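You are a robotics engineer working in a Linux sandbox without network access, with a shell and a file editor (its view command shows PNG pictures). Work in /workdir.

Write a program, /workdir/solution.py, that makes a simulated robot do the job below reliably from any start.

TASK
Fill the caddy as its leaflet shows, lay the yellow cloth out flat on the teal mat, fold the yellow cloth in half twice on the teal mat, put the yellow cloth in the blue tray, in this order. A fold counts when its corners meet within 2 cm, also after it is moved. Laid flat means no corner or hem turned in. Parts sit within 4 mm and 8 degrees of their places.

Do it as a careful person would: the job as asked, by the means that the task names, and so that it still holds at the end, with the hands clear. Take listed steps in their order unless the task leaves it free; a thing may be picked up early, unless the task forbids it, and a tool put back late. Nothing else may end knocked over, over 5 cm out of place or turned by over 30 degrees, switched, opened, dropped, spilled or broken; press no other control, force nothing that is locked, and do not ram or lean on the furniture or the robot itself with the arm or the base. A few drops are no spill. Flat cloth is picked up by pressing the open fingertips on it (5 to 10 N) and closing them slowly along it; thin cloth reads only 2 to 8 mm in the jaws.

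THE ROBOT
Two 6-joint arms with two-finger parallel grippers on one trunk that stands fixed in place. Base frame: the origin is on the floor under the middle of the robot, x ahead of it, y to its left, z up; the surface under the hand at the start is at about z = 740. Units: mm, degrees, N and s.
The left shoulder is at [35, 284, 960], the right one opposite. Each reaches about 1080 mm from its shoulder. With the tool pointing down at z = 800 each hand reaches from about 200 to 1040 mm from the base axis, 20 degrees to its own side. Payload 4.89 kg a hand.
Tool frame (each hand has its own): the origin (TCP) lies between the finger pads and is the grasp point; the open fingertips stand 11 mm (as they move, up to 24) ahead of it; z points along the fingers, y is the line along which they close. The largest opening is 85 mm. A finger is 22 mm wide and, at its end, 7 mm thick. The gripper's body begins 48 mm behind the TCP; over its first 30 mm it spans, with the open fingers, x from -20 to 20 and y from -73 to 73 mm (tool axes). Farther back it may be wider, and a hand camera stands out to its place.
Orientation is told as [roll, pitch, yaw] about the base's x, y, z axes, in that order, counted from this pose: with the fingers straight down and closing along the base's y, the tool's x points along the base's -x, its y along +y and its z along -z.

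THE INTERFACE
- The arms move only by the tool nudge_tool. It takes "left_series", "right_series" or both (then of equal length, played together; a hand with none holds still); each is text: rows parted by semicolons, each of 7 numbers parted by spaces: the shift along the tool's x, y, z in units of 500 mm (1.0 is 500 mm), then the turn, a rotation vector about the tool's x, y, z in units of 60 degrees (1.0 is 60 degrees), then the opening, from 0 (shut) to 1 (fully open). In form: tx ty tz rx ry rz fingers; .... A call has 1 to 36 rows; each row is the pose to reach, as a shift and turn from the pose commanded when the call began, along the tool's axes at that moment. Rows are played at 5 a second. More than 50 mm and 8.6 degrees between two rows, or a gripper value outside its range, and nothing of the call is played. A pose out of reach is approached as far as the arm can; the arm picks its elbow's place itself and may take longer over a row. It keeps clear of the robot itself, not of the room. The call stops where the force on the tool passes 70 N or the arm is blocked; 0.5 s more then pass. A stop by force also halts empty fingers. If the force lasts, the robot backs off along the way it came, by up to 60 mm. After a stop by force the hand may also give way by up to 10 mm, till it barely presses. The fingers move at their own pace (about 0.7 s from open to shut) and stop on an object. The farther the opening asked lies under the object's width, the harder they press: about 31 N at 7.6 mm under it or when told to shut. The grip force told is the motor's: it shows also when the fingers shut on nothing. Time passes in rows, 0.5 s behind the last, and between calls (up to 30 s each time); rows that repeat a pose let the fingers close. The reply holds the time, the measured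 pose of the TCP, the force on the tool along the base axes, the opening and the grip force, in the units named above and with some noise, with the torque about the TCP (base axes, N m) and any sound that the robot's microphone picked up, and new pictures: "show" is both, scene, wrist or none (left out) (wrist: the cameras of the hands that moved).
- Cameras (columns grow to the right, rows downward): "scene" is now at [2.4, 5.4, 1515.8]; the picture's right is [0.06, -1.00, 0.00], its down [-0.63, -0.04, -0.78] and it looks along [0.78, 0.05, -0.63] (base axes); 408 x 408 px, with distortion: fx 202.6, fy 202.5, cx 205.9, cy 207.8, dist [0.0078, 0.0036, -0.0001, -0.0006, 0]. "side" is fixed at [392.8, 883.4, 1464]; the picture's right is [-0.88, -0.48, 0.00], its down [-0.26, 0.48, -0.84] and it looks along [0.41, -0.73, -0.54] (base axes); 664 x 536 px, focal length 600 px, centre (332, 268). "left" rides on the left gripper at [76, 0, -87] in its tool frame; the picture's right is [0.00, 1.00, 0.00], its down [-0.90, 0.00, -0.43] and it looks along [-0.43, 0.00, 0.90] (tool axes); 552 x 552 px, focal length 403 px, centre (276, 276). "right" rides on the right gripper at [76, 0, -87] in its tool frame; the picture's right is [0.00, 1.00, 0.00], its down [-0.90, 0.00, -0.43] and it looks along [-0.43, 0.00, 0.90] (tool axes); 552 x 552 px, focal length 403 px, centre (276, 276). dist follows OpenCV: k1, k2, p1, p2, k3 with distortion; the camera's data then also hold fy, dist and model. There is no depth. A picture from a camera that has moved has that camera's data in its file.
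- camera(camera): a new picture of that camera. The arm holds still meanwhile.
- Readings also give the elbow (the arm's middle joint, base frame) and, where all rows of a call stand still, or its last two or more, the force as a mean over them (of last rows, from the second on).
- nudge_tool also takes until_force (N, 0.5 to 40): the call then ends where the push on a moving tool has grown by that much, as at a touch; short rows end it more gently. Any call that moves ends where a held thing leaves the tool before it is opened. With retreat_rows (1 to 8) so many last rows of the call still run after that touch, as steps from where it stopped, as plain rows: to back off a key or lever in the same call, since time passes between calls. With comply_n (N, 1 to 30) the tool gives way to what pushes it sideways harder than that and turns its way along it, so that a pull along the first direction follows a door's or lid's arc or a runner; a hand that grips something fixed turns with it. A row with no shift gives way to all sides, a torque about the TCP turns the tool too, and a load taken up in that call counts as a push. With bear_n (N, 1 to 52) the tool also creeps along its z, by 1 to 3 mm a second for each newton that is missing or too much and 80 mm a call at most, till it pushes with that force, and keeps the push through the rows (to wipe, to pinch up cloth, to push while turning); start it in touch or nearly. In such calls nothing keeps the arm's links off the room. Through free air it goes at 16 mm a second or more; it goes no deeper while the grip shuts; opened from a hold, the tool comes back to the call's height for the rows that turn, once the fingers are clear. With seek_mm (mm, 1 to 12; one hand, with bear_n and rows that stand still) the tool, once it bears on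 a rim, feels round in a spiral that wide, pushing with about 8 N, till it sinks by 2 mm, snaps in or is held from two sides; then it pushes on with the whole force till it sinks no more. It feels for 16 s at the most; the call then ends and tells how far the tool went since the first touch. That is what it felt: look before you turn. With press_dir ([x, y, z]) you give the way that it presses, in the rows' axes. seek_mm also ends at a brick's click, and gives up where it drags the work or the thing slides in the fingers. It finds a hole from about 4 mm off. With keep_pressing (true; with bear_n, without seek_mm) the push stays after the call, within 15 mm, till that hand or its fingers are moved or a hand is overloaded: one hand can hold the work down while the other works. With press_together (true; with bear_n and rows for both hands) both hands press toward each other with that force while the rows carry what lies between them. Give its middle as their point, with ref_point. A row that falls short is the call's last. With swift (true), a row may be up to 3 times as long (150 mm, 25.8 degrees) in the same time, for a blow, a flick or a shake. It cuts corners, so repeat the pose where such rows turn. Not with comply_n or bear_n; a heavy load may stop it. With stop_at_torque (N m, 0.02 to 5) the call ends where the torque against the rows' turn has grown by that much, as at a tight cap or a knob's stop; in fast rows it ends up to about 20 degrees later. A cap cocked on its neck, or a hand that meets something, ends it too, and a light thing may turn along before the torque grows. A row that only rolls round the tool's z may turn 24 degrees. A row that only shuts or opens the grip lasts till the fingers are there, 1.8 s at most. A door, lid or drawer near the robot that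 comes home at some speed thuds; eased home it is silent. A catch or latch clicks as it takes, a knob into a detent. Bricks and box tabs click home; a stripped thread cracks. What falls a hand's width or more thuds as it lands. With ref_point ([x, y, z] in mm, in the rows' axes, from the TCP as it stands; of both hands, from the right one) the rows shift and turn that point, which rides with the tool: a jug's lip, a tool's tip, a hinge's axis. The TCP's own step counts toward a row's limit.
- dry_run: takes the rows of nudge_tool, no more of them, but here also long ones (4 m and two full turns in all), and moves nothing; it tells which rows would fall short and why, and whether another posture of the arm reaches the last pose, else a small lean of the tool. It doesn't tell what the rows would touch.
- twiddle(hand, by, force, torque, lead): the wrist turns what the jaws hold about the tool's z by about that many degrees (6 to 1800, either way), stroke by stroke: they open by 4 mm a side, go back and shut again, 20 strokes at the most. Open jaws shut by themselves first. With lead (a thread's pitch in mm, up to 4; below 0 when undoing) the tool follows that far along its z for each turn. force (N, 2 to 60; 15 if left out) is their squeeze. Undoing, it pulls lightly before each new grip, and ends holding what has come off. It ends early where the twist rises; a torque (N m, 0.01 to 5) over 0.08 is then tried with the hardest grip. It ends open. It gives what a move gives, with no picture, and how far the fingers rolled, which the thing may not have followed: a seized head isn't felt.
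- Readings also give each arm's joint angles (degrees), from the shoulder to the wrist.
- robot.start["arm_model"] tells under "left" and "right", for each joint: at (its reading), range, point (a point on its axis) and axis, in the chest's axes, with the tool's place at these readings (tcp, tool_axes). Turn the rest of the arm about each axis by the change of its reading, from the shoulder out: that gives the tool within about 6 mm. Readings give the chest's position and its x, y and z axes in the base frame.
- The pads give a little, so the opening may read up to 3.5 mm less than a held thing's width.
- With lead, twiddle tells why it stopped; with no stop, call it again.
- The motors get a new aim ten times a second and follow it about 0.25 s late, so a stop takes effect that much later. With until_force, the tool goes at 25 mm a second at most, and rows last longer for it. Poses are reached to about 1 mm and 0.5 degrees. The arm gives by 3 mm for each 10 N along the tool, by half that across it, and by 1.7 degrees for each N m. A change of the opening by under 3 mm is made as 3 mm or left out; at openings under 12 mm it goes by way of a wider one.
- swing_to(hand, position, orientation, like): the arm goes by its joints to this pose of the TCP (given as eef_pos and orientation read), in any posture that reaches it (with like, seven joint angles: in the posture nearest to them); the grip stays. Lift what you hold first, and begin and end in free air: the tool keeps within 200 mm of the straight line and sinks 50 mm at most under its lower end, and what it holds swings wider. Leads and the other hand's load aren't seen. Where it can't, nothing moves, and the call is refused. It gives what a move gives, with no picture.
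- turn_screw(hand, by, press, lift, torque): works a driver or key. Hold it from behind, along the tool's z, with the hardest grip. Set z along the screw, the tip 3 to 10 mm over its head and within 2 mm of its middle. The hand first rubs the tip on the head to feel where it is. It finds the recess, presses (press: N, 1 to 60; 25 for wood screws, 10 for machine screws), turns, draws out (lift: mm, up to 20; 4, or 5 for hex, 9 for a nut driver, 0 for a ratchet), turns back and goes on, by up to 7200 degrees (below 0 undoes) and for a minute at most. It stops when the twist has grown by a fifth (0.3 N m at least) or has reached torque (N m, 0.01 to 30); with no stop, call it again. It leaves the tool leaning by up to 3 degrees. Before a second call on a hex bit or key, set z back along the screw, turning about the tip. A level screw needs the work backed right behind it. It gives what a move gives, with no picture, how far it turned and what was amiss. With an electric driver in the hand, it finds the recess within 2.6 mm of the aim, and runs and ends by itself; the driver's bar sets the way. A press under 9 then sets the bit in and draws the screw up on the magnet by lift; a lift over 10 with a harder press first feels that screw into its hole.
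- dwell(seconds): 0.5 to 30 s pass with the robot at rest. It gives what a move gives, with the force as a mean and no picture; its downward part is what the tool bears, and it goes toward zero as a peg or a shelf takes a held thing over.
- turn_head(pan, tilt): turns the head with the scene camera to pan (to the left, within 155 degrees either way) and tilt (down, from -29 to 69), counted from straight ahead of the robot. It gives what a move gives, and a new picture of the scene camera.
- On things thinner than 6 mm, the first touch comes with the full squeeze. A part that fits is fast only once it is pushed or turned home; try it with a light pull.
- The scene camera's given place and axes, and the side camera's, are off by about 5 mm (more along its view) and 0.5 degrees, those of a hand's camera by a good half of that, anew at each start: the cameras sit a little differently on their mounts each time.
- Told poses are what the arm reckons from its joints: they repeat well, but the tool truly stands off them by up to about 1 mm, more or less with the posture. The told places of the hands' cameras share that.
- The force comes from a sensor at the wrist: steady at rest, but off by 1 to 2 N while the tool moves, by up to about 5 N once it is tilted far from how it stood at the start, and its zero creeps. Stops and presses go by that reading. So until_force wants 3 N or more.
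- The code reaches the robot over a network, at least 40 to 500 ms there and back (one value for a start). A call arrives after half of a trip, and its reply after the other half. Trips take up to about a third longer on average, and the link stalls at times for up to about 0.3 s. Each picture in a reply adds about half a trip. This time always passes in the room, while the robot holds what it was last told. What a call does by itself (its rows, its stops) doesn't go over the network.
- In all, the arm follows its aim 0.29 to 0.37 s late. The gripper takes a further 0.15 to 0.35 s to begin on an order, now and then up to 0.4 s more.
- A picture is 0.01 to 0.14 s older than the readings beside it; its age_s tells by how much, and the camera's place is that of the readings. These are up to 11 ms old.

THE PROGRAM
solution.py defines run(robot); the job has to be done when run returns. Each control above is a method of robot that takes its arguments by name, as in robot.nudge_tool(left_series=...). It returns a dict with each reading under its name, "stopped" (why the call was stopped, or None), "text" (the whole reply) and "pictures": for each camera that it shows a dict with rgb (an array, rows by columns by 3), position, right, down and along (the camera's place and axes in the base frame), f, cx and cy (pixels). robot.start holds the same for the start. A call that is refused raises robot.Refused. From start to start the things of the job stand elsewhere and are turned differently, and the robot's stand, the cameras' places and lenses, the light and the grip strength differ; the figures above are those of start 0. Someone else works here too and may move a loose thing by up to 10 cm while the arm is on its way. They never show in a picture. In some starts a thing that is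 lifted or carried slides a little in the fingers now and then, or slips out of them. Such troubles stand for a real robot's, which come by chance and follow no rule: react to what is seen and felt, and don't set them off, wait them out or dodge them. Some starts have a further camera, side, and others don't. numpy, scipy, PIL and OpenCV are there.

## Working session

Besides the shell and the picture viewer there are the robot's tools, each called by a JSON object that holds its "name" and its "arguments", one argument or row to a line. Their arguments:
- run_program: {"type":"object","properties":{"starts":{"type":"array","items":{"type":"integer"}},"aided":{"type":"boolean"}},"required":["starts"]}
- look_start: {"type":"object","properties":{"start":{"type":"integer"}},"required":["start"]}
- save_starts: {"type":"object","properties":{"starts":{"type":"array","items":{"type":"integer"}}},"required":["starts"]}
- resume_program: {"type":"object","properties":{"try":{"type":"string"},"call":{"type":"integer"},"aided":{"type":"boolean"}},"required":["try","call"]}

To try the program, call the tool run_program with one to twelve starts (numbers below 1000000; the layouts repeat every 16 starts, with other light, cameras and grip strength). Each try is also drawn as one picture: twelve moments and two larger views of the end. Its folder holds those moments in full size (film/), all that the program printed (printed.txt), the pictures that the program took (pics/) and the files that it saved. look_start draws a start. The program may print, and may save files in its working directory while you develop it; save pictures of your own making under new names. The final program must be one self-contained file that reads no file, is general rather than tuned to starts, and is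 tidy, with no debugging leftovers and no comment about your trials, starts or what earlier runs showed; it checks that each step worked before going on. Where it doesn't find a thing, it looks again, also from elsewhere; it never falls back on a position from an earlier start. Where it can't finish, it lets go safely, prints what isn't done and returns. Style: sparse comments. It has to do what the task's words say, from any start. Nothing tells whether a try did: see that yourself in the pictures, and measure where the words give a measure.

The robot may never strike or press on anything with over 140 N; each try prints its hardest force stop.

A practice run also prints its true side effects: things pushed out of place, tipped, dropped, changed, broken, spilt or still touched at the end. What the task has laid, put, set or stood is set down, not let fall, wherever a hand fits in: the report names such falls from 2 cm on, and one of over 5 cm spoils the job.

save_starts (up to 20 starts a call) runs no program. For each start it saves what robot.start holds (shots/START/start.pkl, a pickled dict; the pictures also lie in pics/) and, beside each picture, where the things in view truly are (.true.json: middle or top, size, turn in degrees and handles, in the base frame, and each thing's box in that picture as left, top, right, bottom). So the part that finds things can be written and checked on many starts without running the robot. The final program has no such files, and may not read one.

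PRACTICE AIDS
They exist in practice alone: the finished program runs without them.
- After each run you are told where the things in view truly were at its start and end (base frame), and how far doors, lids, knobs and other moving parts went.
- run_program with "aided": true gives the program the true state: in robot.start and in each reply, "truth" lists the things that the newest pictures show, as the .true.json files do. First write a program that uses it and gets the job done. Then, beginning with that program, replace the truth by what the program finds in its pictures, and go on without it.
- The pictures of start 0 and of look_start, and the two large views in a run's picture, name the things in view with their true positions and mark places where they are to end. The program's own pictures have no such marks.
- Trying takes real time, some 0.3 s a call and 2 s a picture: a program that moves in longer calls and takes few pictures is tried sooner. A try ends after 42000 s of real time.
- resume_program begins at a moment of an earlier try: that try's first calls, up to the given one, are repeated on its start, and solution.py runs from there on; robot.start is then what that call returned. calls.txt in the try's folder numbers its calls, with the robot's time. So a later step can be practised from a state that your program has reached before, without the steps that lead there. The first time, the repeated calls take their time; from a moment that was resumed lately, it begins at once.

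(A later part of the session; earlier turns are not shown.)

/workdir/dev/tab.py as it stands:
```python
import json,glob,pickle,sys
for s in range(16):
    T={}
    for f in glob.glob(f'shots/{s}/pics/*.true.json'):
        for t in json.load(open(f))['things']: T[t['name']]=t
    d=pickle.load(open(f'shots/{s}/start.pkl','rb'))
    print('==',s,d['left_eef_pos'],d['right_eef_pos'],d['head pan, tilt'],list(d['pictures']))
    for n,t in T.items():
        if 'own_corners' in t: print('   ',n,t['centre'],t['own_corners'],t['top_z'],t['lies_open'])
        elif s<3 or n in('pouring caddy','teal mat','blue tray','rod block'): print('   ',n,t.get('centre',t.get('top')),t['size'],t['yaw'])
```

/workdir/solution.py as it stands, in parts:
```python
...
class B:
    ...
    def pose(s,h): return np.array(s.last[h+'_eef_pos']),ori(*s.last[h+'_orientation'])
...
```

View /workdir/out/m.png

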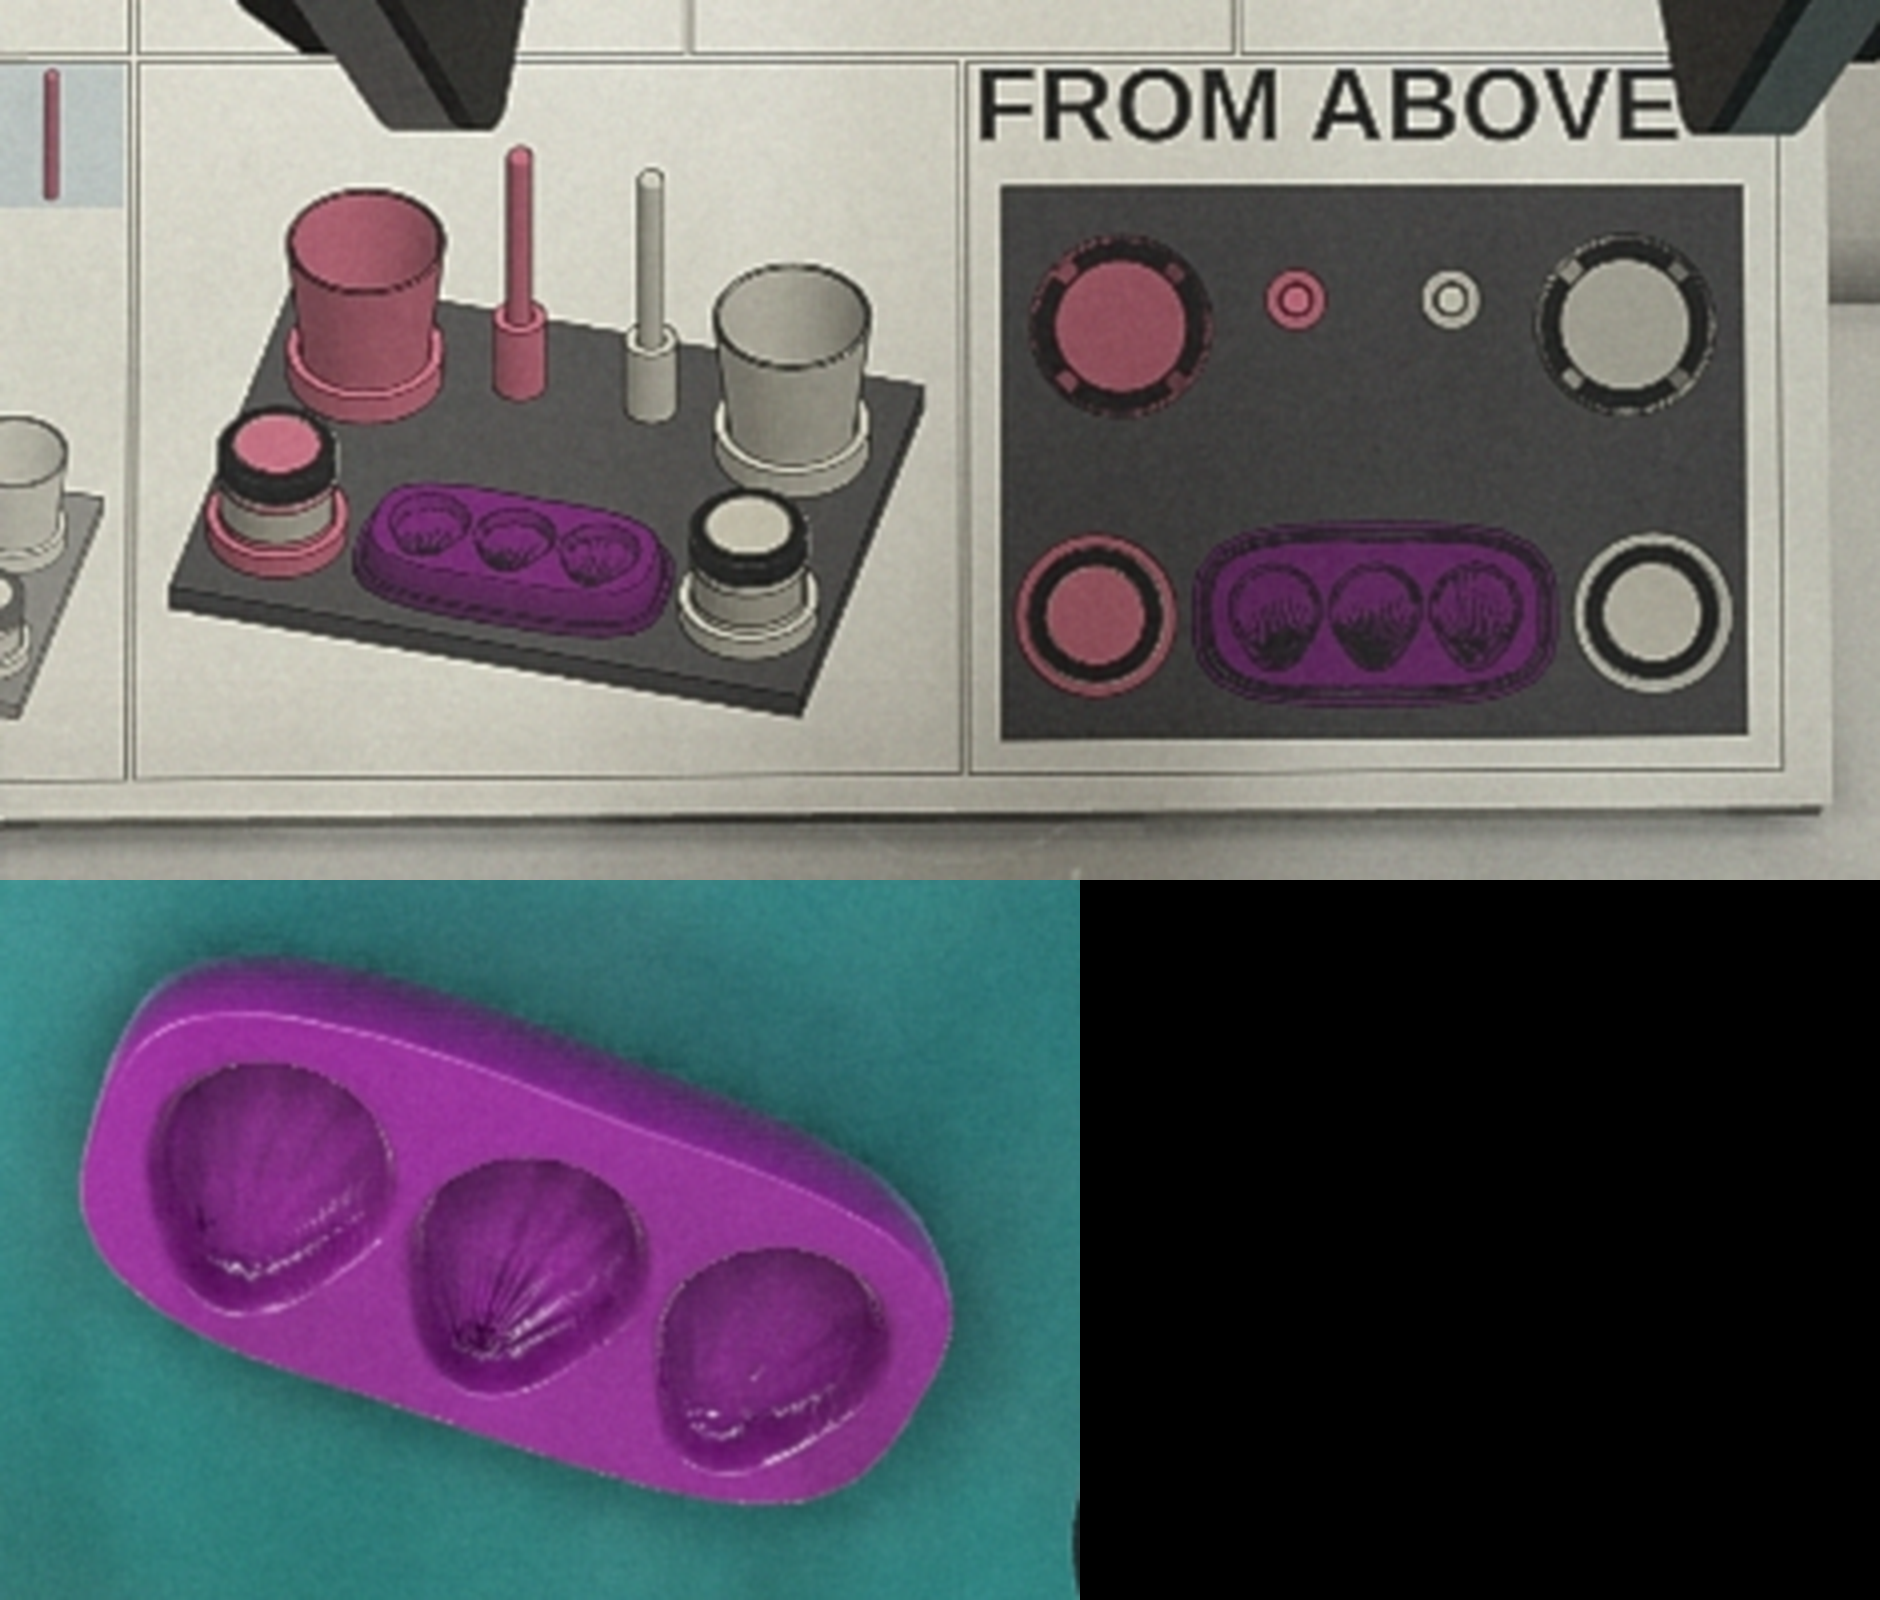

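```bash
cd /workdir; cat > dev/reach.py <<'E'
import json,glob,numpy as np
S={'mould':(0,-46.5),'pP':(-86,-47),'wP':(86,-47),'pC':(-78,42),'wC':(78,42),'pR':(-24,50),'wR':(24,50)}
N={'mould':'three-well mould','pP':'pink mica pot','wP':'white mica pot','pC':'pink silicone cup','wC':'white silicone cup','pR':'pink stirring rod','wR':'white stirring rod'}
L=np.array([60,420]);R=np.array([60,-420])
for s in range(16):
    T={}
    for f in glob.glob(f'shots/{s}/pics/*.true.json'):
        for t in json.load(open(f))['things']: T[t['name']]=t
    c=T['pouring caddy'];a=np.radians(c['yaw']);M=np.array([[np.cos(a),-np.sin(a)],[np.sin(a),np.cos(a)]])
    o=f'{s:2d} '
    for k in S:
        p=np.array(T[N[k]]['centre'][:2]);q=np.array(c['centre'][:2])+M@S[k]
        o+=f'{k} {np.linalg.norm(p-L):4.0f}/{np.linalg.norm(p-R):4.0f}>{np.linalg.norm(q-L):4.0f} | '
    print(o)
    if s==0: print({k:np.round(np.array(c['centre'][:2])+M@S[k]) for k in S})
    P=np.array([T[N[k]]['centre'][:2] for k in list(S)[:5]]); D=np.linalg.norm(P[:,None]-P[None],axis=2)+np.eye(5)*999
    print('      min dist',D.min().round(), 'rel mat',(P-T['teal mat']['top'][:2]).astype(int).tolist(), 'mould yaw',T[N['mould']]['yaw'],'caddy',c['yaw'])
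E
python3 dev/reach.py; ls -la --time-style=full-iso runs/003_start0 | head
```

```text
 0 mould  880/ 862> 849 | pP  829/ 955> 900 | wP  778/ 871> 805 | pC  801/ 666> 827 | wC  962/1034> 733 | pR  589/ 907> 786 | wR  575/ 949> 756 | 
{'mould': array([909., 442.]), 'pP': array([959., 372.]), 'wP': array([860., 512.]), 'pC': array([881., 327.]), 'wC': array([792., 455.]), 'pR': array([844., 367.]), 'wR': array([816., 406.])}
      min dist 85.0 rel mat [[3, -18], [18, 134], [-55, 91], [-166, -118], [142, 85]] mould yaw 68.0 caddy 125.0
 1 mould  807/ 840> 804 | pP  800/ 740> 890 | wP  737/ 928> 718 | pC  756/ 871> 890 | wC  812/1064> 736 | pR  604/1011> 838 | wR  622/1065> 790 | 
      min dist 80.0 rel mat [[-52, -68], [-116, -155], [-60, 90], [-70, 11], [40, 181]] mould yaw -7.0 caddy -172.0
 2 mould  889/ 960> 770 | pP  913/ 885> 737 | wP  846/1005> 810 | pC  706/ 909> 824 | wC  830/ 712> 884 | pR  624/ 931> 849 | wR  634/ 984> 868 | 
      min dist 98.0 rel mat [[61, 78], [34, -30], [50, 175], [-91, 196], [-120, -109]] mould yaw -19.0 caddy -68.0
 3 mould  881/ 961> 838 | pP  732/ 855> 916 | wP  703/ 934> 764 | pC  834/1098> 874 | wC  619/ 985> 729 | pR  574/1028> 820 | wR  579/1076> 776 | 
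      min dist 109.0 rel mat [[56, -62], [-94, -34], [-85, 75], [66, 153], [-145, 199]] mould yaw -162.0 caddy 168.0
 4 mould  900/ 925> 795 | pP  832/ 764> 718 | wP  873/1033> 874 | pC  758/ 868> 771 | wC  654/ 825> 905 | pR  631/ 924> 821 | wR  616/ 965> 862 | 
      min dist 103.0 rel mat [[50, 27], [-84, -65], [80, 182], [-70, 107], [-164, 150]] mould yaw 90.0 caddy -30.0
 5 mould  742/ 905> 886 | pP  943/1083> 901 | wP  671/ 920> 881 | pC  742/ 804> 812 | wC  880/ 823> 792 | pR  596/ 971> 794 | wR  600/1021> 788 | 
      min dist 91.0 rel mat [[-65, 60], [149, 68], [-115, 136], [-113, -43], [-21, -157]] mould yaw -10.0 caddy 104.0
 6 mould  833/1050> 822 | pP  901/ 998> 855 | wP  753/ 820> 795 | pC  737/1004> 933 | wC  632/ 991> 884 | pR  630/1112> 920 | wR  665/1169> 906 | 
      min dist 96.0 rel mat [[54, 44], [86, -90], [-97, -137], [-37, 76], [-132, 147]] mould yaw -80.0 caddy -97.0
 7 mould  886/ 833> 843 | pP  892/1051> 922 | wP  867/ 958> 766 | pC  658/ 904> 884 | wC  766/ 880> 737 | pR  591/1013> 830 | wR  606/1065> 785 | 
      min dist 102.0 rel mat [[-12, -154], [100, 85], [45, -1], [-130, 129], [-59, 12]] mould yaw -15.0 caddy 165.0
 8 mould  773/ 957> 829 | pP  933/ 947> 754 | wP  837/ 851> 907 | pC  743/ 752> 721 | wC  633/ 839> 866 | pR  601/ 992> 767 | wR  607/1041> 812 | 
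      min dist 109.0 rel mat [[-22, 139], [81, -35], [-28, -35], [-142, -42], [-174, 131]] mould yaw 57.0 caddy 25.0
 9 mould  946/ 907> 834 | pP  804/ 998> 909 | wP  898/ 980> 762 | pC  848/ 896> 863 | wC  840/ 799> 722 | pR  625/ 962> 810 | wR  603/ 994> 767 | 
      min dist 84.0 rel mat [[65, -143], [16, 108], [76, -9], [3, -51], [-57, -140]] mould yaw -154.0 caddy 151.0
10 mould  757/ 656> 806 | pP  816/ 957> 818 | wP  840/ 791> 801 | pC  970/ 907> 904 | wC  879/ 737> 890 | pR  639/ 940> 904 | wR  614/ 972> 900 | 
      min dist 92.0 rel mat [[-196, -85], [10, 149], [-62, -47], [77, -70], [-80, -137]] mould yaw -128.0 caddy -98.0
11 mould 1069/ 915> 875 | pP  991/ 742> 956 | wP  909/ 762> 796 | pC 1048/ 729> 923 | wC  945/ 887> 772 | pR  695/ 721> 868 | wR  669/ 761> 822 | 
      min dist 82.0 rel mat [[123, 18], [-36, -56], [-49, 54], [-36, -138], [52, 136]] mould yaw -42.0 caddy 143.0
12 mould  821/1050> 894 | pP  783/ 849> 914 | wP  732/ 951> 884 | pC  700/1026> 826 | wC  621/ 843> 796 | pR  616/1066> 805 | wR  624/1114> 795 | 
      min dist 107.0 rel mat [[44, 56], [-63, -136], [-56, 19], [-65, 135], [-182, -7]] mould yaw 130.0 caddy 113.0
13 mould  852/ 837> 813 | pP  675/ 796> 896 | wP  677/ 899> 730 | pC  810/ 971> 914 | wC  923/1036> 768 | pR  604/ 962> 866 | wR  578/ 990> 821 | 
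      min dist 112.0 rel mat [[-27, -115], [-162, 6], [-117, 109], [11, 71], [117, 31]] mould yaw 20.0 caddy -160.0
14 mould  869/1020> 796 | pP  765/ 830> 882 | wP  804/1033> 710 | pC  847/1130> 881 | wC  697/ 938> 727 | pR  614/1118> 829 | wR  634/1170> 782 | 
      min dist 92.0 rel mat [[72, -30], [-84, -139], [26, 50], [83, 133], [-88, 35]] mould yaw 21.0 caddy -167.0
15 mould  910/1109> 825 | pP  875/ 926> 911 | wP  618/ 928> 739 | pC  785/1054> 912 | wC  721/ 923> 759 | pR  578/1041> 860 | wR  573/1082> 813 | 
      min dist 121.0 rel mat [[132, 39], [35, -146], [-157, 86], [15, 94], [-74, -2]] mould yaw -116.0 caddy -161.0
total 732
drwxr-xr-x 4 agent agent   4096 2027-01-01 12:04:57.745548697 +0000 .
drwxr-xr-x 4 agent agent   4096 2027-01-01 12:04:32.685547640 +0000 ..
-rw-r--r-- 1 agent agent    215 1970-01-01 00:00:00.000000000 +0000 calls.txt
drwxr-xr-x 2 agent agent   4096 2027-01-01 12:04:57.733548697 +0000 film
-rw-r--r-- 1 agent agent 714485 1970-01-01 00:00:00.000000000 +0000 film.png
drwxr-xr-x 2 agent agent   4096 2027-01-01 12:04:53.124015166 +0000 pics
-rw-r--r-- 1 agent agent   5851 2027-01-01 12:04:53.385548513 +0000 printed.txt
-rw-r--r-- 1 agent agent   1944 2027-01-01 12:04:32.695692404 +0000 solution.py
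```

```bash
cd /workdir; mkdir -p src; cat > src/a_base.py <<'E'
"""Fills the pouring caddy, then spreads the yellow cloth, folds it twice and lays it in the tray."""
import itertools

import cv2
import numpy as np
from scipy import ndimage
from scipy.optimize import least_squares
from scipy.spatial.transform import Rotation

UP = np.array([0.0, 0.0, 1.0])
TOOL_DOWN = np.diag([-1.0, 1.0, -1.0])
HANDS = ("left", "right")


class Trouble(Exception):
    """A step that cannot be finished."""


# ---------------------------------------------------------------- geometry

def norm(v):
    return float(np.linalg.norm(v))


def unit(v):
    return np.asarray(v, float) / max(norm(v), 1e-9)


def wrap(angle, period=360.0):
    return (angle + period / 2) % period - period / 2


def heading(v):
    return float(np.degrees(np.arctan2(v[1], v[0])))


def toward(angle):
    return np.array([np.cos(np.radians(angle)), np.sin(np.radians(angle))])


def at(xy, z):
    return np.array([xy[0], xy[1], z], float)


def turn(axis, angle):
    return Rotation.from_rotvec(unit(axis) * np.radians(angle)).as_matrix()


def spin(angle):
    c, s = toward(angle)
    return np.array([[c, -s, 0.0], [s, c, 0.0], [0.0, 0.0, 1.0]])


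def tool(yaw, lean=0.0):
    """Tool axes with the jaws level; a positive lean points the fingers along yaw, away from the camera."""
    c, s = toward(lean)
    return spin(yaw) @ np.array([[c, 0.0, -s], [0.0, 1.0, 0.0], [s, 0.0, c]]) @ TOOL_DOWN


def placed(points, pose):
    """Points of a thing's own frame in the base frame; pose is x, y, z, yaw."""
    return np.asarray(points, float) @ spin(pose[3]).T + np.asarray(pose[:3], float)


def circle(radius, z, n=36, centre=(0.0, 0.0)):
    a = np.arange(n) * 2 * np.pi / n
    return np.c_[centre[0] + radius * np.cos(a), centre[1] + radius * np.sin(a), np.full(n, float(z))]


def oblong(length, width, z, n=48, power=4.0, centre=(0.0, 0.0)):
    a = (np.arange(n) + 0.5) * 2 * np.pi / n
    c, s = np.cos(a) * length ** 0.7, np.sin(a) * width ** 0.7
    k = (np.abs(2 * c / length) ** power + np.abs(2 * s / width) ** power) ** (-1 / power)
    return np.c_[centre[0] + c * k, centre[1] + s * k, np.full(n, float(z))]


def rectangle(length, width, z, n=1):
    c = np.array([[1, 1], [-1, 1], [-1, -1], [1, -1], [1, 1]]) * [length / 2, width / 2]
    xy = np.vstack([np.linspace(c[i], c[i + 1], n, endpoint=False) for i in range(4)])
    return np.c_[xy, np.full(len(xy), float(z))]

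E
cat > dev/util.py <<'E'
import json,glob,numpy as np,cv2
from PIL import Image
def pic(path):
    d=json.load(open(path[:-4]+'.json')); d={k:(np.array(v,float) if isinstance(v,list) else v) for k,v in d.items()}
    d['rgb']=np.array(Image.open(path).convert('RGB')); return d
def truth(s):
    T={}
    for f in glob.glob(f'/workdir/shots/{s}/pics/*.true.json'):
        for t in json.load(open(f))['things']: T[t['name']]=t
    return T
def sheet(ims,cols,out='/workdir/out/m.png',scale=1,labels=None):
    ims=[np.array(Image.open(i).convert('RGB')) if isinstance(i,str) else i for i in ims]
    ims=[np.dstack([i]*3) if i.ndim==2 else i for i in ims]
    ims=[cv2.resize(np.ascontiguousarray(i).astype(np.uint8),None,fx=scale,fy=scale,interpolation=cv2.INTER_AREA if scale<1 else cv2.INTER_CUBIC) for i in ims]
    h=max(i.shape[0] for i in ims);w=max(i.shape[1] for i in ims)
    S=np.zeros((h*((len(ims)-1)//cols+1),w*cols,3),np.uint8)
    for k,i in enumerate(ims):
        if labels: cv2.putText(i,str(labels[k]),(4,16),0,.5,(255,0,0),2)
        S[k//cols*h:k//cols*h+i.shape[0],k%cols*w:k%cols*w+i.shape[1]]=i
    Image.fromarray(S).save(out)
E
cat > dev/meas.py <<'E'
import sys; sys.path.insert(0,'/workdir/dev')
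from util import *
exec(open('/workdir/src/a_base.py').read())
P=[pic(f'/workdir/runs/003_start0/pics/{n}_left.png') for n in('005','006','001','003','011')]
def proj(p,X,m):
    R=np.c_[p['right'],p['down'],p['along']]; c=p['position']+R@m[3:]; R=R@Rotation.from_rotvec(np.radians(m[:3])).as_matrix()
    Y=(X-c)@R; return Y[:,:2]/Y[:,2:]*p['f']+[p['cx']-.5,p['cy']-.5]
ims=[]
for p in P[:2]:
  for z in (760,):
    u,v=np.meshgrid(np.arange(-130,130,.25),np.arange(100,-100,-.25))
    X=placed(np.c_[u.ravel(),v.ravel(),0*u.ravel()],[871,415,z,125])
    uv=proj(p,X,np.zeros(6)).reshape(*u.shape,2).astype(np.float32)
    im=cv2.remap(p['rgb'],uv,None,cv2.INTER_CUBIC)
    im[::40]//=2; im[:,::40]//=2
    ims.append(im)
sheet(ims,2)
E
python3 dev/meas.py
```

```text
(no output)
```

View /workdir/out/m.png

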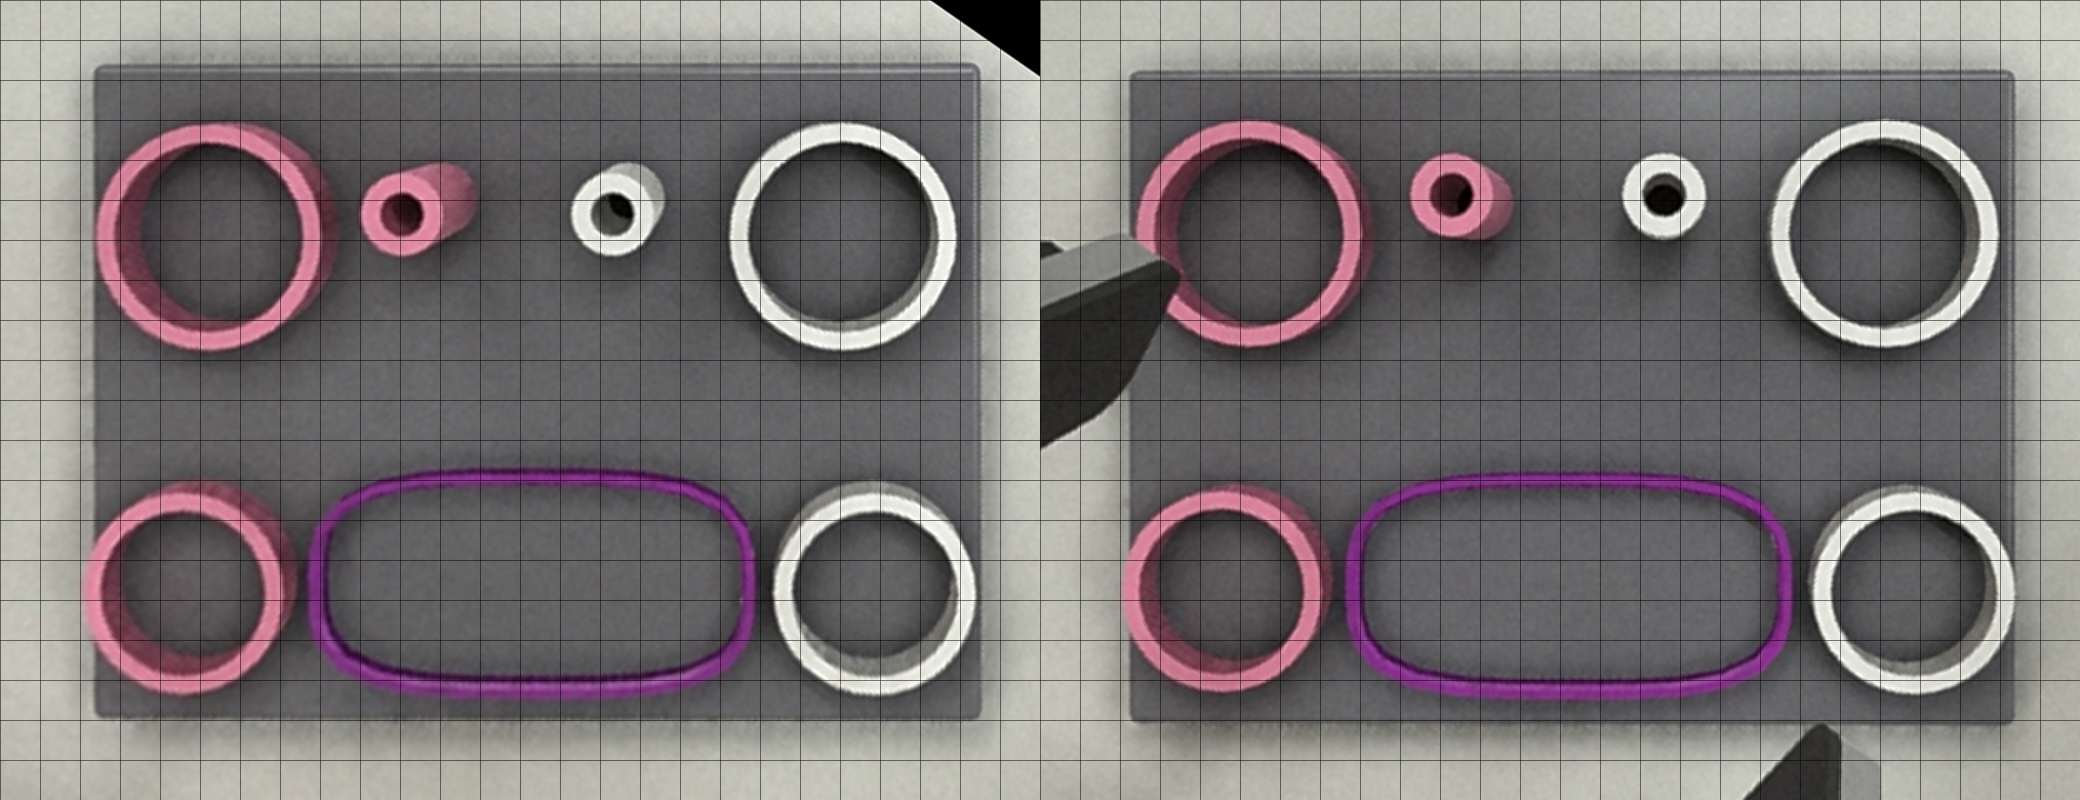

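```bash
cd /workdir; python3 - <<'E'
s=open('src/a_base.py').read()
a=s.index('def tool(');b=s.index('def placed(')
s=s[:a]+'''def pose_of(position, yaw=0.0, lean=0.0, bank=0.0):
    """A tool pose. A positive lean points the fingers along yaw, away from the hand's camera."""
    return np.array([*position, yaw, lean, bank], float)


def axes_of(pose):
    return Rotation.from_euler("xyz", [pose[5], -pose[4], pose[3]], degrees=True).as_matrix() @ TOOL_DOWN


def shifted(pose, shift):
    return np.r_[pose[:3] + np.asarray(shift, float), pose[3:]]


def at_height(pose, z):
    return np.r_[pose[:2], z, pose[3:]]


'''+s[b:]
open('src/a_base.py','w').write(s)
E
cat > src/c_rig.py <<'E'

# ---------------------------------------------------------------- arms

WIDE = 85.0
CAMERA = np.array([76.0, 0.0, -87.0])
CAMERA_TILT = 25.5


def tip_ahead(gap):
    """How far the fingertips stand ahead of the TCP."""
    return 24.4 - 57 * (1 - np.sqrt(1 - ((gap / 2 - 5) / 58.5) ** 2))


class Arm:
    """Closed-form reach of one arm, from the model that the robot gives."""

    def __init__(self, start, hand):
        model = start["arm_model"][hand]
        p = np.array(model["point"], float)
        across = np.array(model["axis"][1], float)
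        self.base = p[0] + start["chest position"]
        self.length = sum(norm(v - across * (v @ across)) for v in (p[3] - p[1], p[4] - p[3]))
        self.offset = float((p[5] - p[0]) @ across)
        self.wrist = abs(float((p[6] - p[5]) @ model["axis"][5]))
        self.tool = abs(float((model["tcp"] - p[5]) @ model["axis"][6]))

    def bearing(self, position):
        w = np.asarray(position[:2]) - self.base[:2]
        return heading(w) - np.degrees(np.arcsin(np.clip(self.offset / max(norm(w), 1.0), -1, 1)))

    def solve(self, pose):
        """The arm's spare length, and the wrist's roll, at this pose."""
        axes = axes_of(pose)
        centre = pose[:3] - self.tool * axes[:, 2]
        out = at(toward(self.bearing(centre)), 0.0)
        across = np.cross(UP, out)
        link = unit(np.cross(axes[:, 2], across))
        joint = centre - self.base - self.wrist * link
        roll = np.degrees(np.arctan2(np.cross(link, axes[:, 0]) @ axes[:, 2], -link @ axes[:, 0]))
        return self.length - np.hypot(joint @ out, joint[2]), roll

    def reaches(self, *poses, spare=6.0):
        return all(left >= spare and abs(roll) <= 166 for left, roll in map(self.solve, poses))

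    def unwound(self, pose):
        """The same pose, its yaw counted so that going straight to it stays in the wrist's range."""
        bearing = self.bearing(pose[:3] - self.tool * axes_of(pose)[:, 2])
        roll = self.solve(pose)[1]
        return np.r_[pose[:3], bearing + roll + wrap(pose[3] - bearing - roll), pose[4:]]


class Rig:
    """Moves the hands through poses given in the base frame."""

    def __init__(self, robot):
        self.robot = robot
        self.reply = robot.start
        self.arms = {hand: Arm(robot.start, hand) for hand in HANDS}
        self.gaps = {hand: min(WIDE, self.gap(hand)) for hand in HANDS}
        self.mounts = {hand: np.zeros(6) for hand in HANDS}

    def pose(self, hand):
        roll, pitch, yaw = self.reply[hand + "_orientation"]
        return self.arms[hand].unwound(pose_of(self.reply[hand + "_eef_pos"], yaw, -pitch, roll))

    def gap(self, hand):
        return float(self.reply[hand + "_finger_gap"])

    def force(self, hand):
        return np.array(self.reply[hand + "_wrist_force"], float)

    def play(self, rows, **options):
        """Plays rows of (pose, gap) for one hand or both; returns why the robot stopped, if it did."""
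        total, done = len(next(iter(rows.values()))), 0
        while done < total:
            origin = {hand: self.pose(hand) for hand in rows}
            count = min(36, total - done)
            while count > 1 and any(norm(r[done + count - 1][0][3:] - origin[h][3:]) > 165 for h, r in rows.items()):
                count -= 1
            series = {}
            for hand, own in rows.items():
                axes = axes_of(origin[hand])
                lines = []
                for pose, gap in own[done:done + count]:
                    shift = axes.T @ (pose[:3] - origin[hand][:3]) / 500
                    rotation = Rotation.from_matrix(axes.T @ axes_of(pose)).as_rotvec(degrees=True) / 60
                    lines.append(" ".join(f"{v:.5f}" for v in (*shift, *rotation, np.clip(gap / WIDE, 0, 1))))
                    self.gaps[hand] = gap
                series[hand + "_series"] = ";".join(lines)
            self.reply = self.robot.nudge_tool(**series, **options)
            done += count
            if self.reply["stopped"]:
                return self.reply["stopped"]
            if done < total and any(norm(self.pose(h)[:3] - r[done - 1][0][:3]) > 8 for h, r in rows.items()):
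                return "fell short"
        return None

    def move(self, paths, step=36.0, gaps=None, settle=1, **options):
        """Moves through the poses of each hand's path, leg by leg, the hands keeping time."""
        here = {hand: self.pose(hand) for hand in paths}
        rows = {hand: [] for hand in paths}
        gaps = {**self.gaps, **(gaps or {})}
        for leg in zip(*paths.values()):
            goal = {hand: self.arms[hand].unwound(pose) for hand, pose in zip(paths, leg)}
            n = int(max(max(norm(goal[h][:3] - here[h][:3]) / step,
                            np.abs(goal[h][3:] - here[h][3:]).sum() / 7.5) for h in paths)) + 1
            for hand in paths:
                rows[hand] += [(p, gaps[hand]) for p in np.linspace(here[hand], goal[hand], n + 1)[1:]]
            here = goal
        return self.play({hand: r + r[-1:] * settle for hand, r in rows.items()}, **options)

    def go(self, hand, *poses, gap=None, **options):
        return self.move({hand: poses}, gaps=None if gap is None else {hand: gap}, **options)

    def grip(self, gaps, rows=3, **options):
        """Takes the fingers evenly to these openings while the hands stand still."""
        return self.play({hand: [(self.pose(hand), g) for g in np.r_[np.linspace(self.gaps[hand], gap, rows + 1)[1:], gap]]
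                          for hand, gap in gaps.items()}, **options)

    def view(self, camera):
        self.reply = {**self.reply, **self.robot.camera(camera=camera)}
        return View(self.reply["pictures"][camera], self.mounts.get(camera))

E
cat > src/b_view.py <<'E'

# ---------------------------------------------------------------- pictures

class View:
    """A picture with its camera. mount corrects the told place: a turn in degrees, then a shift."""

    def __init__(self, picture, mount=None):
        self.rgb = np.asarray(picture["rgb"], np.float32)
        u, _, v = np.linalg.svd(np.column_stack([picture[k] for k in ("right", "down", "along")]))
        self.told_axes, self.told_place = u @ v, np.array(picture["position"], float)
        self.focal = np.array([picture["f"], picture.get("fy", picture["f"])])
        self.centre = np.array([picture["cx"], picture["cy"]]) - 0.5
        self.remount(np.zeros(6) if mount is None else mount)

    def remount(self, mount):
        self.place = self.told_place + self.told_axes @ mount[3:]
        self.axes = self.told_axes @ Rotation.from_rotvec(mount[:3], degrees=True).as_matrix()

    def project(self, points):
        local = (np.asarray(points, float) - self.place) @ self.axes
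        return local[..., :2] / np.maximum(local[..., 2:], 1.0) * self.focal + self.centre

    def rays(self, pixels):
        flat = (np.asarray(pixels, float) - self.centre) / self.focal
        return np.concatenate([flat, np.ones_like(flat[..., :1])], -1) @ self.axes.T

    def on_plane(self, pixels, z):
        rays = self.rays(pixels)
        return self.place + rays * (z - self.place[2]) / np.minimum(rays[..., 2:], -1e-3)

E
cat > dev/build.sh <<'E'
#!/bin/bash
# build.sh [footer]  : joins src/*.py and an optional development footer into solution.py
cd /workdir; cat src/[a-z]_*.py $@ > solution.py; python3 -m py_compile solution.py && wc -l solution.py
E
chmod +x dev/build.sh
cat > dev/f_data.py <<'E'

def eye_pose(target, distance, yaw, lean, ahead=0.0):
    axes = axes_of(pose_of((0,0,0), yaw, lean))
    a = np.radians(CAMERA_TILT - ahead)
    along = axes @ np.array([-np.sin(a), 0, np.cos(a)])
    return pose_of(target - distance * along - axes @ CAMERA, yaw, lean)

def run(robot):
    rig = Rig(robot)
    T={t['name']:t for t in robot.start['truth']}
    c=np.array(T['pouring caddy']['centre']); c[2]=755
    A=rig.arms['left']
    print(vars(A))
    b=A.bearing(c)
    for d,yaw,lean,ah in [(300,0,0,8),(250,-80,-10,8),(270,-150,-20,8),(250,80,-10,8),(270,150,-20,8),(215,0,0,5)]:
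        p=eye_pose(c,d,b+yaw,lean,ah)
        print(np.round(p),A.solve(p))
        while not A.reaches(p): p[0]-=5
        print(rig.go('left',p),rig.pose('left')-A.unwound(p),rig.reply['left_joint angles'])
        r=robot.camera(camera='left'); 
    print(r.keys(), r['text'])
    m=np.array(T['teal mat']['top'])
    for n in ['three-well mould','pink mica pot','white mica pot','pink silicone cup','white silicone cup','pink stirring rod']:
        c=np.array(T[n]['centre']); c[2]=T[n]['foot_top_z'][1]+55
        for lean in (0,10,20,30):
            p=pose_of(c,A.bearing(c),lean)
            if A.reaches(p): break
        else: continue
        if 'rod' in n: rig.go('left',at_height(rig.pose('left'),930))
        if rig.pose('left')[2]>900: rig.go('left',at_height(p,930))
        print(n,rig.go('left',at_height(p,max(860,p[2])),p),rig.pose('left')-A.unwound(p))
        rig.view('left')
        rig.go('left',at_height(p,max(870,p[2])))
    for g in (70,55,40,25,10,0,85):
        rig.grip({'left':g}); print(g,rig.gap('left'),rig.reply['clock']); rig.view('left')
E
dev/build.sh dev/f_data.py
```

```text
280 solution.py
```

{"name": "run_program", "arguments": {
  "starts": [0,6,11],
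  "aided": true
}}

```text
start 0: the program ran to its end; ended at 75 s after 47 calls; force stops 0; side effects: none; picture: runs/004_start0/film.png
truly, at the start (base frame, mm): pouring caddy middle [871.0, 415.0, 762.0], turned 125.0 degrees; three-well mould middle [823.0, -18.0, 750.0], turned 68.0 degrees; pink silicone cup middle [654.0, -118.0, 773.0], turned -98.0 degrees; pink mica pot middle [838.0, 134.0, 762.0], turned 105.0 degrees; pink stirring rod middle [633.0, 283.0, 800.0], turned 4.0 degrees; white silicone cup middle [962.0, 85.0, 773.0], turned 92.0 degrees; white mica pot middle [765.0, 91.0, 762.0], turned -23.0 degrees; white stirring rod middle [629.0, 339.0, 800.0], turned 4.0 degrees; yellow cloth middle [979.0, -329.0, 760.0], its own corners [[910.0, -360.0, 743.0], [994.0, -433.0, 750.0], [1000.0, -312.0, 784.0], [946.0, -191.0, 741.0]], 27% lying open; teal mat top [820.0, 0.0, 742.0], turned -90.0 degrees; pour tray top [730.0, -335.0, 744.0], turned -90.0 degrees; rod block middle [631.0, 311.0, 757.0], turned -86.0 degrees; blue tray middle [730.0, -335.0, 751.0], turned -90.0 degrees
truly, at the end (base frame, mm): pouring caddy middle [871.0, 415.0, 762.0], turned 125.0 degrees; three-well mould middle [823.0, -18.0, 750.0], turned 68.0 degrees; pink silicone cup middle [654.0, -118.0, 773.0], turned -98.0 degrees; pink mica pot middle [838.0, 134.0, 762.0], turned 105.0 degrees; pink stirring rod middle [633.0, 283.0, 800.0], turned 4.0 degrees; white silicone cup middle [962.0, 85.0, 773.0], turned 92.0 degrees; white mica pot middle [765.0, 91.0, 762.0], turned -23.0 degrees; white stirring rod middle [629.0, 339.0, 800.0], turned 4.0 degrees; yellow cloth middle [979.0, -329.0, 760.0], its own corners [[910.0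, -360.0, 743.0], [994.0, -433.0, 750.0], [1000.0, -312.0, 784.0], [946.0, -191.0, 741.0]], 27% lying open; teal mat top [820.0, 0.0, 742.0], turned -90.0 degrees; pour tray top [730.0, -335.0, 744.0], turned -90.0 degrees; rod block middle [631.0, 311.0, 757.0], turned -86.0 degrees; blue tray middle [730.0, -335.0, 751.0], turned -90.0 degrees
{'base': array([ 60., 420., 960.]), 'length': 817.0698272498796, 'offset': -134.02524000000003, 'wrist': 99.95392000000004, 'tool': 242.05280000000002}
[857. 413. 954.   9.   0.   0.] (np.float64(91.84008179383079), np.float64(0.0))
None [-0.26944891  0.16211972 -0.11508522 -0.25887478 -0.2        -0.1       ] [-9.2, 44.9, 0.0, 54.7, 99.3, 89.9, -0.3]
[880. 389. 904. -71. -10.   0.] (np.float64(67.41898871848969), np.float64(-75.0210362397933))
None [ 0.80396906  0.2050825  -0.58567933  0.34112522 -0.1         0.1       ] [-4.4, 53.3, 0.0, 46.7, 97.4, 99.8, -74.7]
[ 830.  381.  917. -141.  -20.    0.] (np.float64(194.55176410771003), np.float64(-146.02042888159892))
None [-0.06419077 -0.25527416  0.30376907 -0.15887478 -0.3        -0.1       ] [-3.4, 37.0, 0.0, 81.0, 134.7, 101.7, -146.1]
[871. 442. 904.  89. -10.   0.] (np.float64(89.08837445411984), np.float64(74.9541929359061))
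None [ 0.40208065  0.39647114 -0.18567933 -0.05887478 -0.2         0.1       ] [-14.0, 49.4, 0.0, 53.8, 100.5, 80.2, 74.8]
[821. 434. 917. 159. -20.   0.] (np.float64(220.31123606965775), np.float64(145.91176680277778))
None [ 0.04169443 -0.7121005  -0.29623093 -0.05887478 -0.2        -0.3       ] [-14.8, 33.8, 0.0, 86.6, 137.3, 78.6, 146.1]
[872. 415. 869.   9.   0.   0.] (np.float64(100.27414757660506), np.float64(-1.5902773407317582e-15))
None [-0.99641956  0.18771757 -0.18452069 -0.05887478 -0.         -0.1       ] [-9.2, 50.2, 0.0, 57.7, 107.8, 89.9, -0.1]
dict_keys(['stopped', 'text', 'taken', 'truth', 'pictures']) taken
three-well mould None [ 1.8         0.1        -0.3         0.19544302 -0.         -0.1       ]
pink mica pot None [ 0.5        -0.4         0.8        -0.42110385 -0.1         0.2       ]
white mica pot None [-0.4         0.2         0.3        -0.00302217  0.2        -0.3       ]
pink silicone cup None [-0.3        -0.9        -0.1         0.24085599 -0.3         0.        ]
white silicone cup None [ 0.          0.6        -1.8         0.06805316 -0.1        -0.5       ]
pink stirring rod None [-0.3        -0.7         0.5        -0.10272896 -0.1         0.1       ]
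70 70.0 60.0
55 55.1 62.2
40 40.1 64.9
25 24.8 67.0
10 9.9 69.0
0 0.0 71.3
85 84.7 74.4

start 6: the program ran to its end; ended at 65 s after 46 calls; force stops 0; side effects: none; picture: runs/004_start6/film.png
truly, at the start (base frame, mm): pouring caddy middle [906.0, 602.0, 762.0], turned -97.0 degrees; three-well mould middle [874.0, 244.0, 750.0], turned -80.0 degrees; pink silicone cup middle [783.0, 276.0, 773.0], turned 179.0 degrees; pink mica pot middle [906.0, 110.0, 762.0], turned -49.0 degrees; pink stirring rod middle [685.0, 500.0, 800.0], turned -28.0 degrees; white silicone cup middle [688.0, 347.0, 773.0], turned -108.0 degrees; white mica pot middle [723.0, 63.0, 762.0], turned -12.0 degrees; white stirring rod middle [712.0, 550.0, 800.0], turned -28.0 degrees; yellow cloth middle [959.0, -151.0, 762.0], its own corners [[894.0, -136.0, 741.0], [931.0, -242.0, 756.0], [1002.0, -158.0, 767.0], [1000.0, -22.0, 741.0]], 25% lying open; teal mat top [820.0, 200.0, 742.0], turned -90.0 degrees; pour tray top [730.0, -135.0, 744.0], turned -90.0 degrees; rod block middle [698.0, 525.0, 757.0], turned -118.0 degrees; blue tray middle [730.0, -135.0, 751.0], turned -90.0 degrees
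truly, at the end (base frame, mm): pouring caddy middle [906.0, 602.0, 762.0], turned -97.0 degrees; three-well mould middle [874.0, 244.0, 750.0], turned -80.0 degrees; pink silicone cup middle [783.0, 276.0, 773.0], turned 179.0 degrees; pink mica pot middle [906.0, 110.0, 762.0], turned -49.0 degrees; pink stirring rod middle [685.0, 500.0, 800.0], turned -28.0 degrees; white silicone cup middle [688.0, 347.0, 773.0], turned -108.0 degrees; white mica pot middle [723.0, 63.0, 762.0], turned -12.0 degrees; white stirring rod middle [712.0, 550.0, 800.0], turned -28.0 degrees; yellow cloth middle [959.0, -151.0, 762.0], its own corners [[894.0, -136.0, 741.0], [931.0, -242.0, 756.0], [1002.0, -158.0, 767.0], [1000.0, -22.0, 741.0]], 25% lying open; teal mat top [820.0, 200.0, 742.0], turned -90.0 degrees; pour tray top [730.0, -135.0, 744.0], turned -90.0 degrees; rod block middle [698.0, 525.0, 757.0], turned -118.0 degrees; blue tray middle [730.0, -135.0, 751.0], turned -90.0 degrees
{'base': array([ 60. , 419.9, 960.1]), 'length': 817.0018666800835, 'offset': -134.02272, 'wrist': 99.95452999999996, 'tool': 242.03707000000003}
[893. 597. 954.  21.   0.   0.] (np.float64(39.53203730888208), np.float64(-6.3611093629270335e-15))
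None [-0.33725827 -0.39380461 -0.61508522 -0.35685542 -0.         -0.1       ] [-21.1, 55.0, 0.0, 36.2, 91.2, 89.9, -0.3]
[920. 579. 904. -59. -10.   0.] (np.float64(14.804150021009491), np.float64(-75.32270056013844))
None [ 0.11609701  0.52089734  0.21432067  0.34314458 -0.3         0.1       ] [-16.5, 66.2, 0.0, 21.5, 85.2, 100.0, -74.9]
[ 872.  560.  917. -129.  -20.    0.] (np.float64(142.22784352441147), np.float64(-146.42428488347076))
None [-0.0115272  -0.13742906  0.20376907  0.14314458 -0.1         0.2       ] [-15.8, 43.8, 0.0, 68.9, 129.4, 101.3, -146.4]
[901. 629. 904. 101. -10.   0.] (np.float64(35.196322599198425), np.float64(75.2677482761835))
fell short [-1.58014442e+01 -3.55032824e+01  6.81432067e+00 -1.18656855e+02
 -4.80000000e+00  1.00000000e-01] [-18.5, 72.5, 0.0, 6.0, 66.5, 98.7, -35.1]
[853. 610. 917. 171. -20.   0.] (np.float64(166.2080725659781), np.float64(146.33814875405625))
fell short [  28.38847868  -16.90718525   -7.39623093 -181.15685542    5.1
    0.        ] [-19.0, 73.9, 0.0, 3.0, 63.9, 97.2, -28.3]
[907. 602. 869.  21.   0.   0.] (np.float64(46.31399874361978), np.float64(-3.180554681463516e-15))
None [-0.25830862 -0.05345079  0.61547931 -0.05685542 -0.1         0.2       ] [-21.0, 60.1, 0.0, 38.7, 98.7, 90.2, 0.0]
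dict_keys(['stopped', 'text', 'taken', 'truth', 'pictures']) taken
three-well mould None [-0.4         0.5        -0.3         0.03272004  0.2         0.2       ]
pink mica pot None [-0.4       -0.1        0.5       -0.1362858 -0.         0.       ]
white mica pot None [ 0.3        -0.5        -0.3         0.24107083  0.3        -0.3       ]
pink silicone cup None [-0.9         0.2         0.9         0.18171043 -0.3         0.        ]
white silicone cup None [ 0.1         0.6        -0.3        -0.21748741 -0.1        -0.1       ]
pink stirring rod None [-0.4        0.3        0.        -0.1836482 -0.         0.4      ]
70 69.9 49.8
55 55.5 52.2
40 40.5 54.4
25 25.2 57.0
10 10.5 59.8
0 0.0 62.0
85 85.2 64.8

start 11: the program ran to its end; ended at 64 s after 41 calls; force stops 0; side effects: none; picture: runs/004_start11/film.png
truly, at the start (base frame, mm): pouring caddy middle [874.0, 144.0, 762.0], turned 143.0 degrees; three-well mould middle [943.0, -182.0, 750.0], turned -42.0 degrees; pink silicone cup middle [784.0, -338.0, 773.0], turned 67.0 degrees; pink mica pot middle [784.0, -256.0, 762.0], turned 27.0 degrees; pink stirring rod middle [630.0, 22.0, 800.0], turned -5.0 degrees; white silicone cup middle [872.0, -64.0, 773.0], turned 111.0 degrees; white mica pot middle [771.0, -146.0, 762.0], turned 103.0 degrees; white stirring rod middle [635.0, 78.0, 800.0], turned -5.0 degrees; yellow cloth middle [1008.0, -530.0, 767.0], its own corners [[928.0, -543.0, 749.0], [989.0, -647.0, 748.0], [1004.0, -607.0, 780.0], [997.0, -400.0, 741.0]], 21% lying open; teal mat top [820.0, -200.0, 742.0], turned -90.0 degrees; pour tray top [730.0, -535.0, 744.0], turned -90.0 degrees; rod block middle [633.0, 50.0, 757.0], turned -95.0 degrees; blue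 tray middle [730.0, -535.0, 751.0], turned -90.0 degrees
truly, at the end (base frame, mm): pouring caddy middle [874.0, 144.0, 762.0], turned 143.0 degrees; three-well mould middle [943.0, -182.0, 750.0], turned -42.0 degrees; pink silicone cup middle [784.0, -338.0, 773.0], turned 67.0 degrees; pink mica pot middle [784.0, -256.0, 762.0], turned 27.0 degrees; pink stirring rod middle [630.0, 22.0, 800.0], turned -5.0 degrees; white silicone cup middle [810.0, 9.0, 772.0], turned 113.0 degrees; white mica pot middle [771.0, -146.0, 762.0], turned 103.0 degrees; white stirring rod middle [635.0, 78.0, 800.0], turned -5.0 degrees; yellow cloth middle [1008.0, -530.0, 767.0], its own corners [[928.0, -543.0, 749.0], [989.0, -647.0, 748.0], [1004.0, -607.0, 780.0], [997.0, -400.0, 741.0]], 21% lying open; teal mat top [820.0, -200.0, 742.0], turned -90.0 degrees; pour tray top [730.0, -535.0, 744.0], turned -90.0 degrees; rod block middle [633.0, 50.0, 757.0], turned -95.0 degrees; blue tray middle [730.0, -535.0, 751.0], turned -90.0 degrees
{'base': array([ 59.9, 420.1, 959.8]), 'length': 817.0187939547106, 'offset': -134.04886000000002, 'wrist': 99.93625999999999, 'tool': 242.02026}
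[860. 146. 954. -10.   0.   0.] (np.float64(44.97461499827705), np.float64(-1.5902773407317584e-15))
None [-0.49408885  0.09002022  0.28491478  0.26320776  0.1        -0.1       ] [9.7, 53.6, 0.0, 38.8, 92.5, 89.9, 0.2]
[874. 117. 904. -90. -10.   0.] (np.float64(20.29451459917493), np.float64(-75.2928833190942))
None [-0.21202533 -0.09378177 -0.08567933 -0.23679224 -0.1        -0.1       ] [14.3, 64.2, 0.0, 25.6, 87.1, 99.8, -75.5]
[ 824.  126.  917. -160.  -20.    0.] (np.float64(147.68588147971582), np.float64(-146.38477808895738))
None [ 0.43944472  0.18428768 -0.49623093  0.06320776 -0.1         0.        ] [15.0, 43.1, 0.0, 70.1, 129.8, 101.5, -146.4]
[883. 170. 904.  70. -10.   0.] (np.float64(40.815965299023105), np.float64(75.23681170208276))
fell short [ -28.16560327  -18.70982817    5.41432067 -101.23679224   -4.2
    0.        ] [10.9, 74.0, 0.0, 2.7, 63.3, 94.8, -19.5]
[833. 178. 917. 140. -20.   0.] (np.float64(171.84371329767623), np.float64(146.29657226789593))
None [ 0.27758506  0.22011098  0.00376907 -0.03679224  0.          0.2       ] [4.3, 39.9, 0.0, 75.8, 132.2, 78.4, 146.2]
[875. 144. 869. -10.   0.   0.] (np.float64(51.94885407354138), np.float64(1.5902773407317584e-15))
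None [-0.19519653  0.21962161 -0.28452069  0.26320776 -0.3         0.1       ] [9.8, 59.1, 0.0, 40.8, 99.6, 90.1, 0.3]
dict_keys(['stopped', 'text', 'taken', 'truth', 'pictures']) taken
pink mica pot None [-0.3        -0.4        -0.4        -0.23997954  0.1         0.3       ]
white mica pot None [-0.6         0.7         0.2         0.34194716 -0.3         0.2       ]
white silicone cup None [-0.3       -0.2       -0.3       -0.0515731  0.         0.1      ]
pink stirring rod None [ 0.2        -0.6        -0.2        -0.38862871 -0.3        -0.1       ]
70 69.6 49.6
55 55.5 52.0
40 39.9 54.2
25 25.2 56.8
10 9.3 58.7
0 0.0 61.1
85 85.2 63.7
```

```bash
cd /workdir; python3 -c "
import sys; sys.path.insert(0,'dev')
from util import *
fs=sorted(glob.glob('runs/004_start6/pics/*_left.png'))[1:]
sheet(fs,5,scale=.7,labels=[f[-12:-9] for f in fs])"
```

```text
(no output)
```

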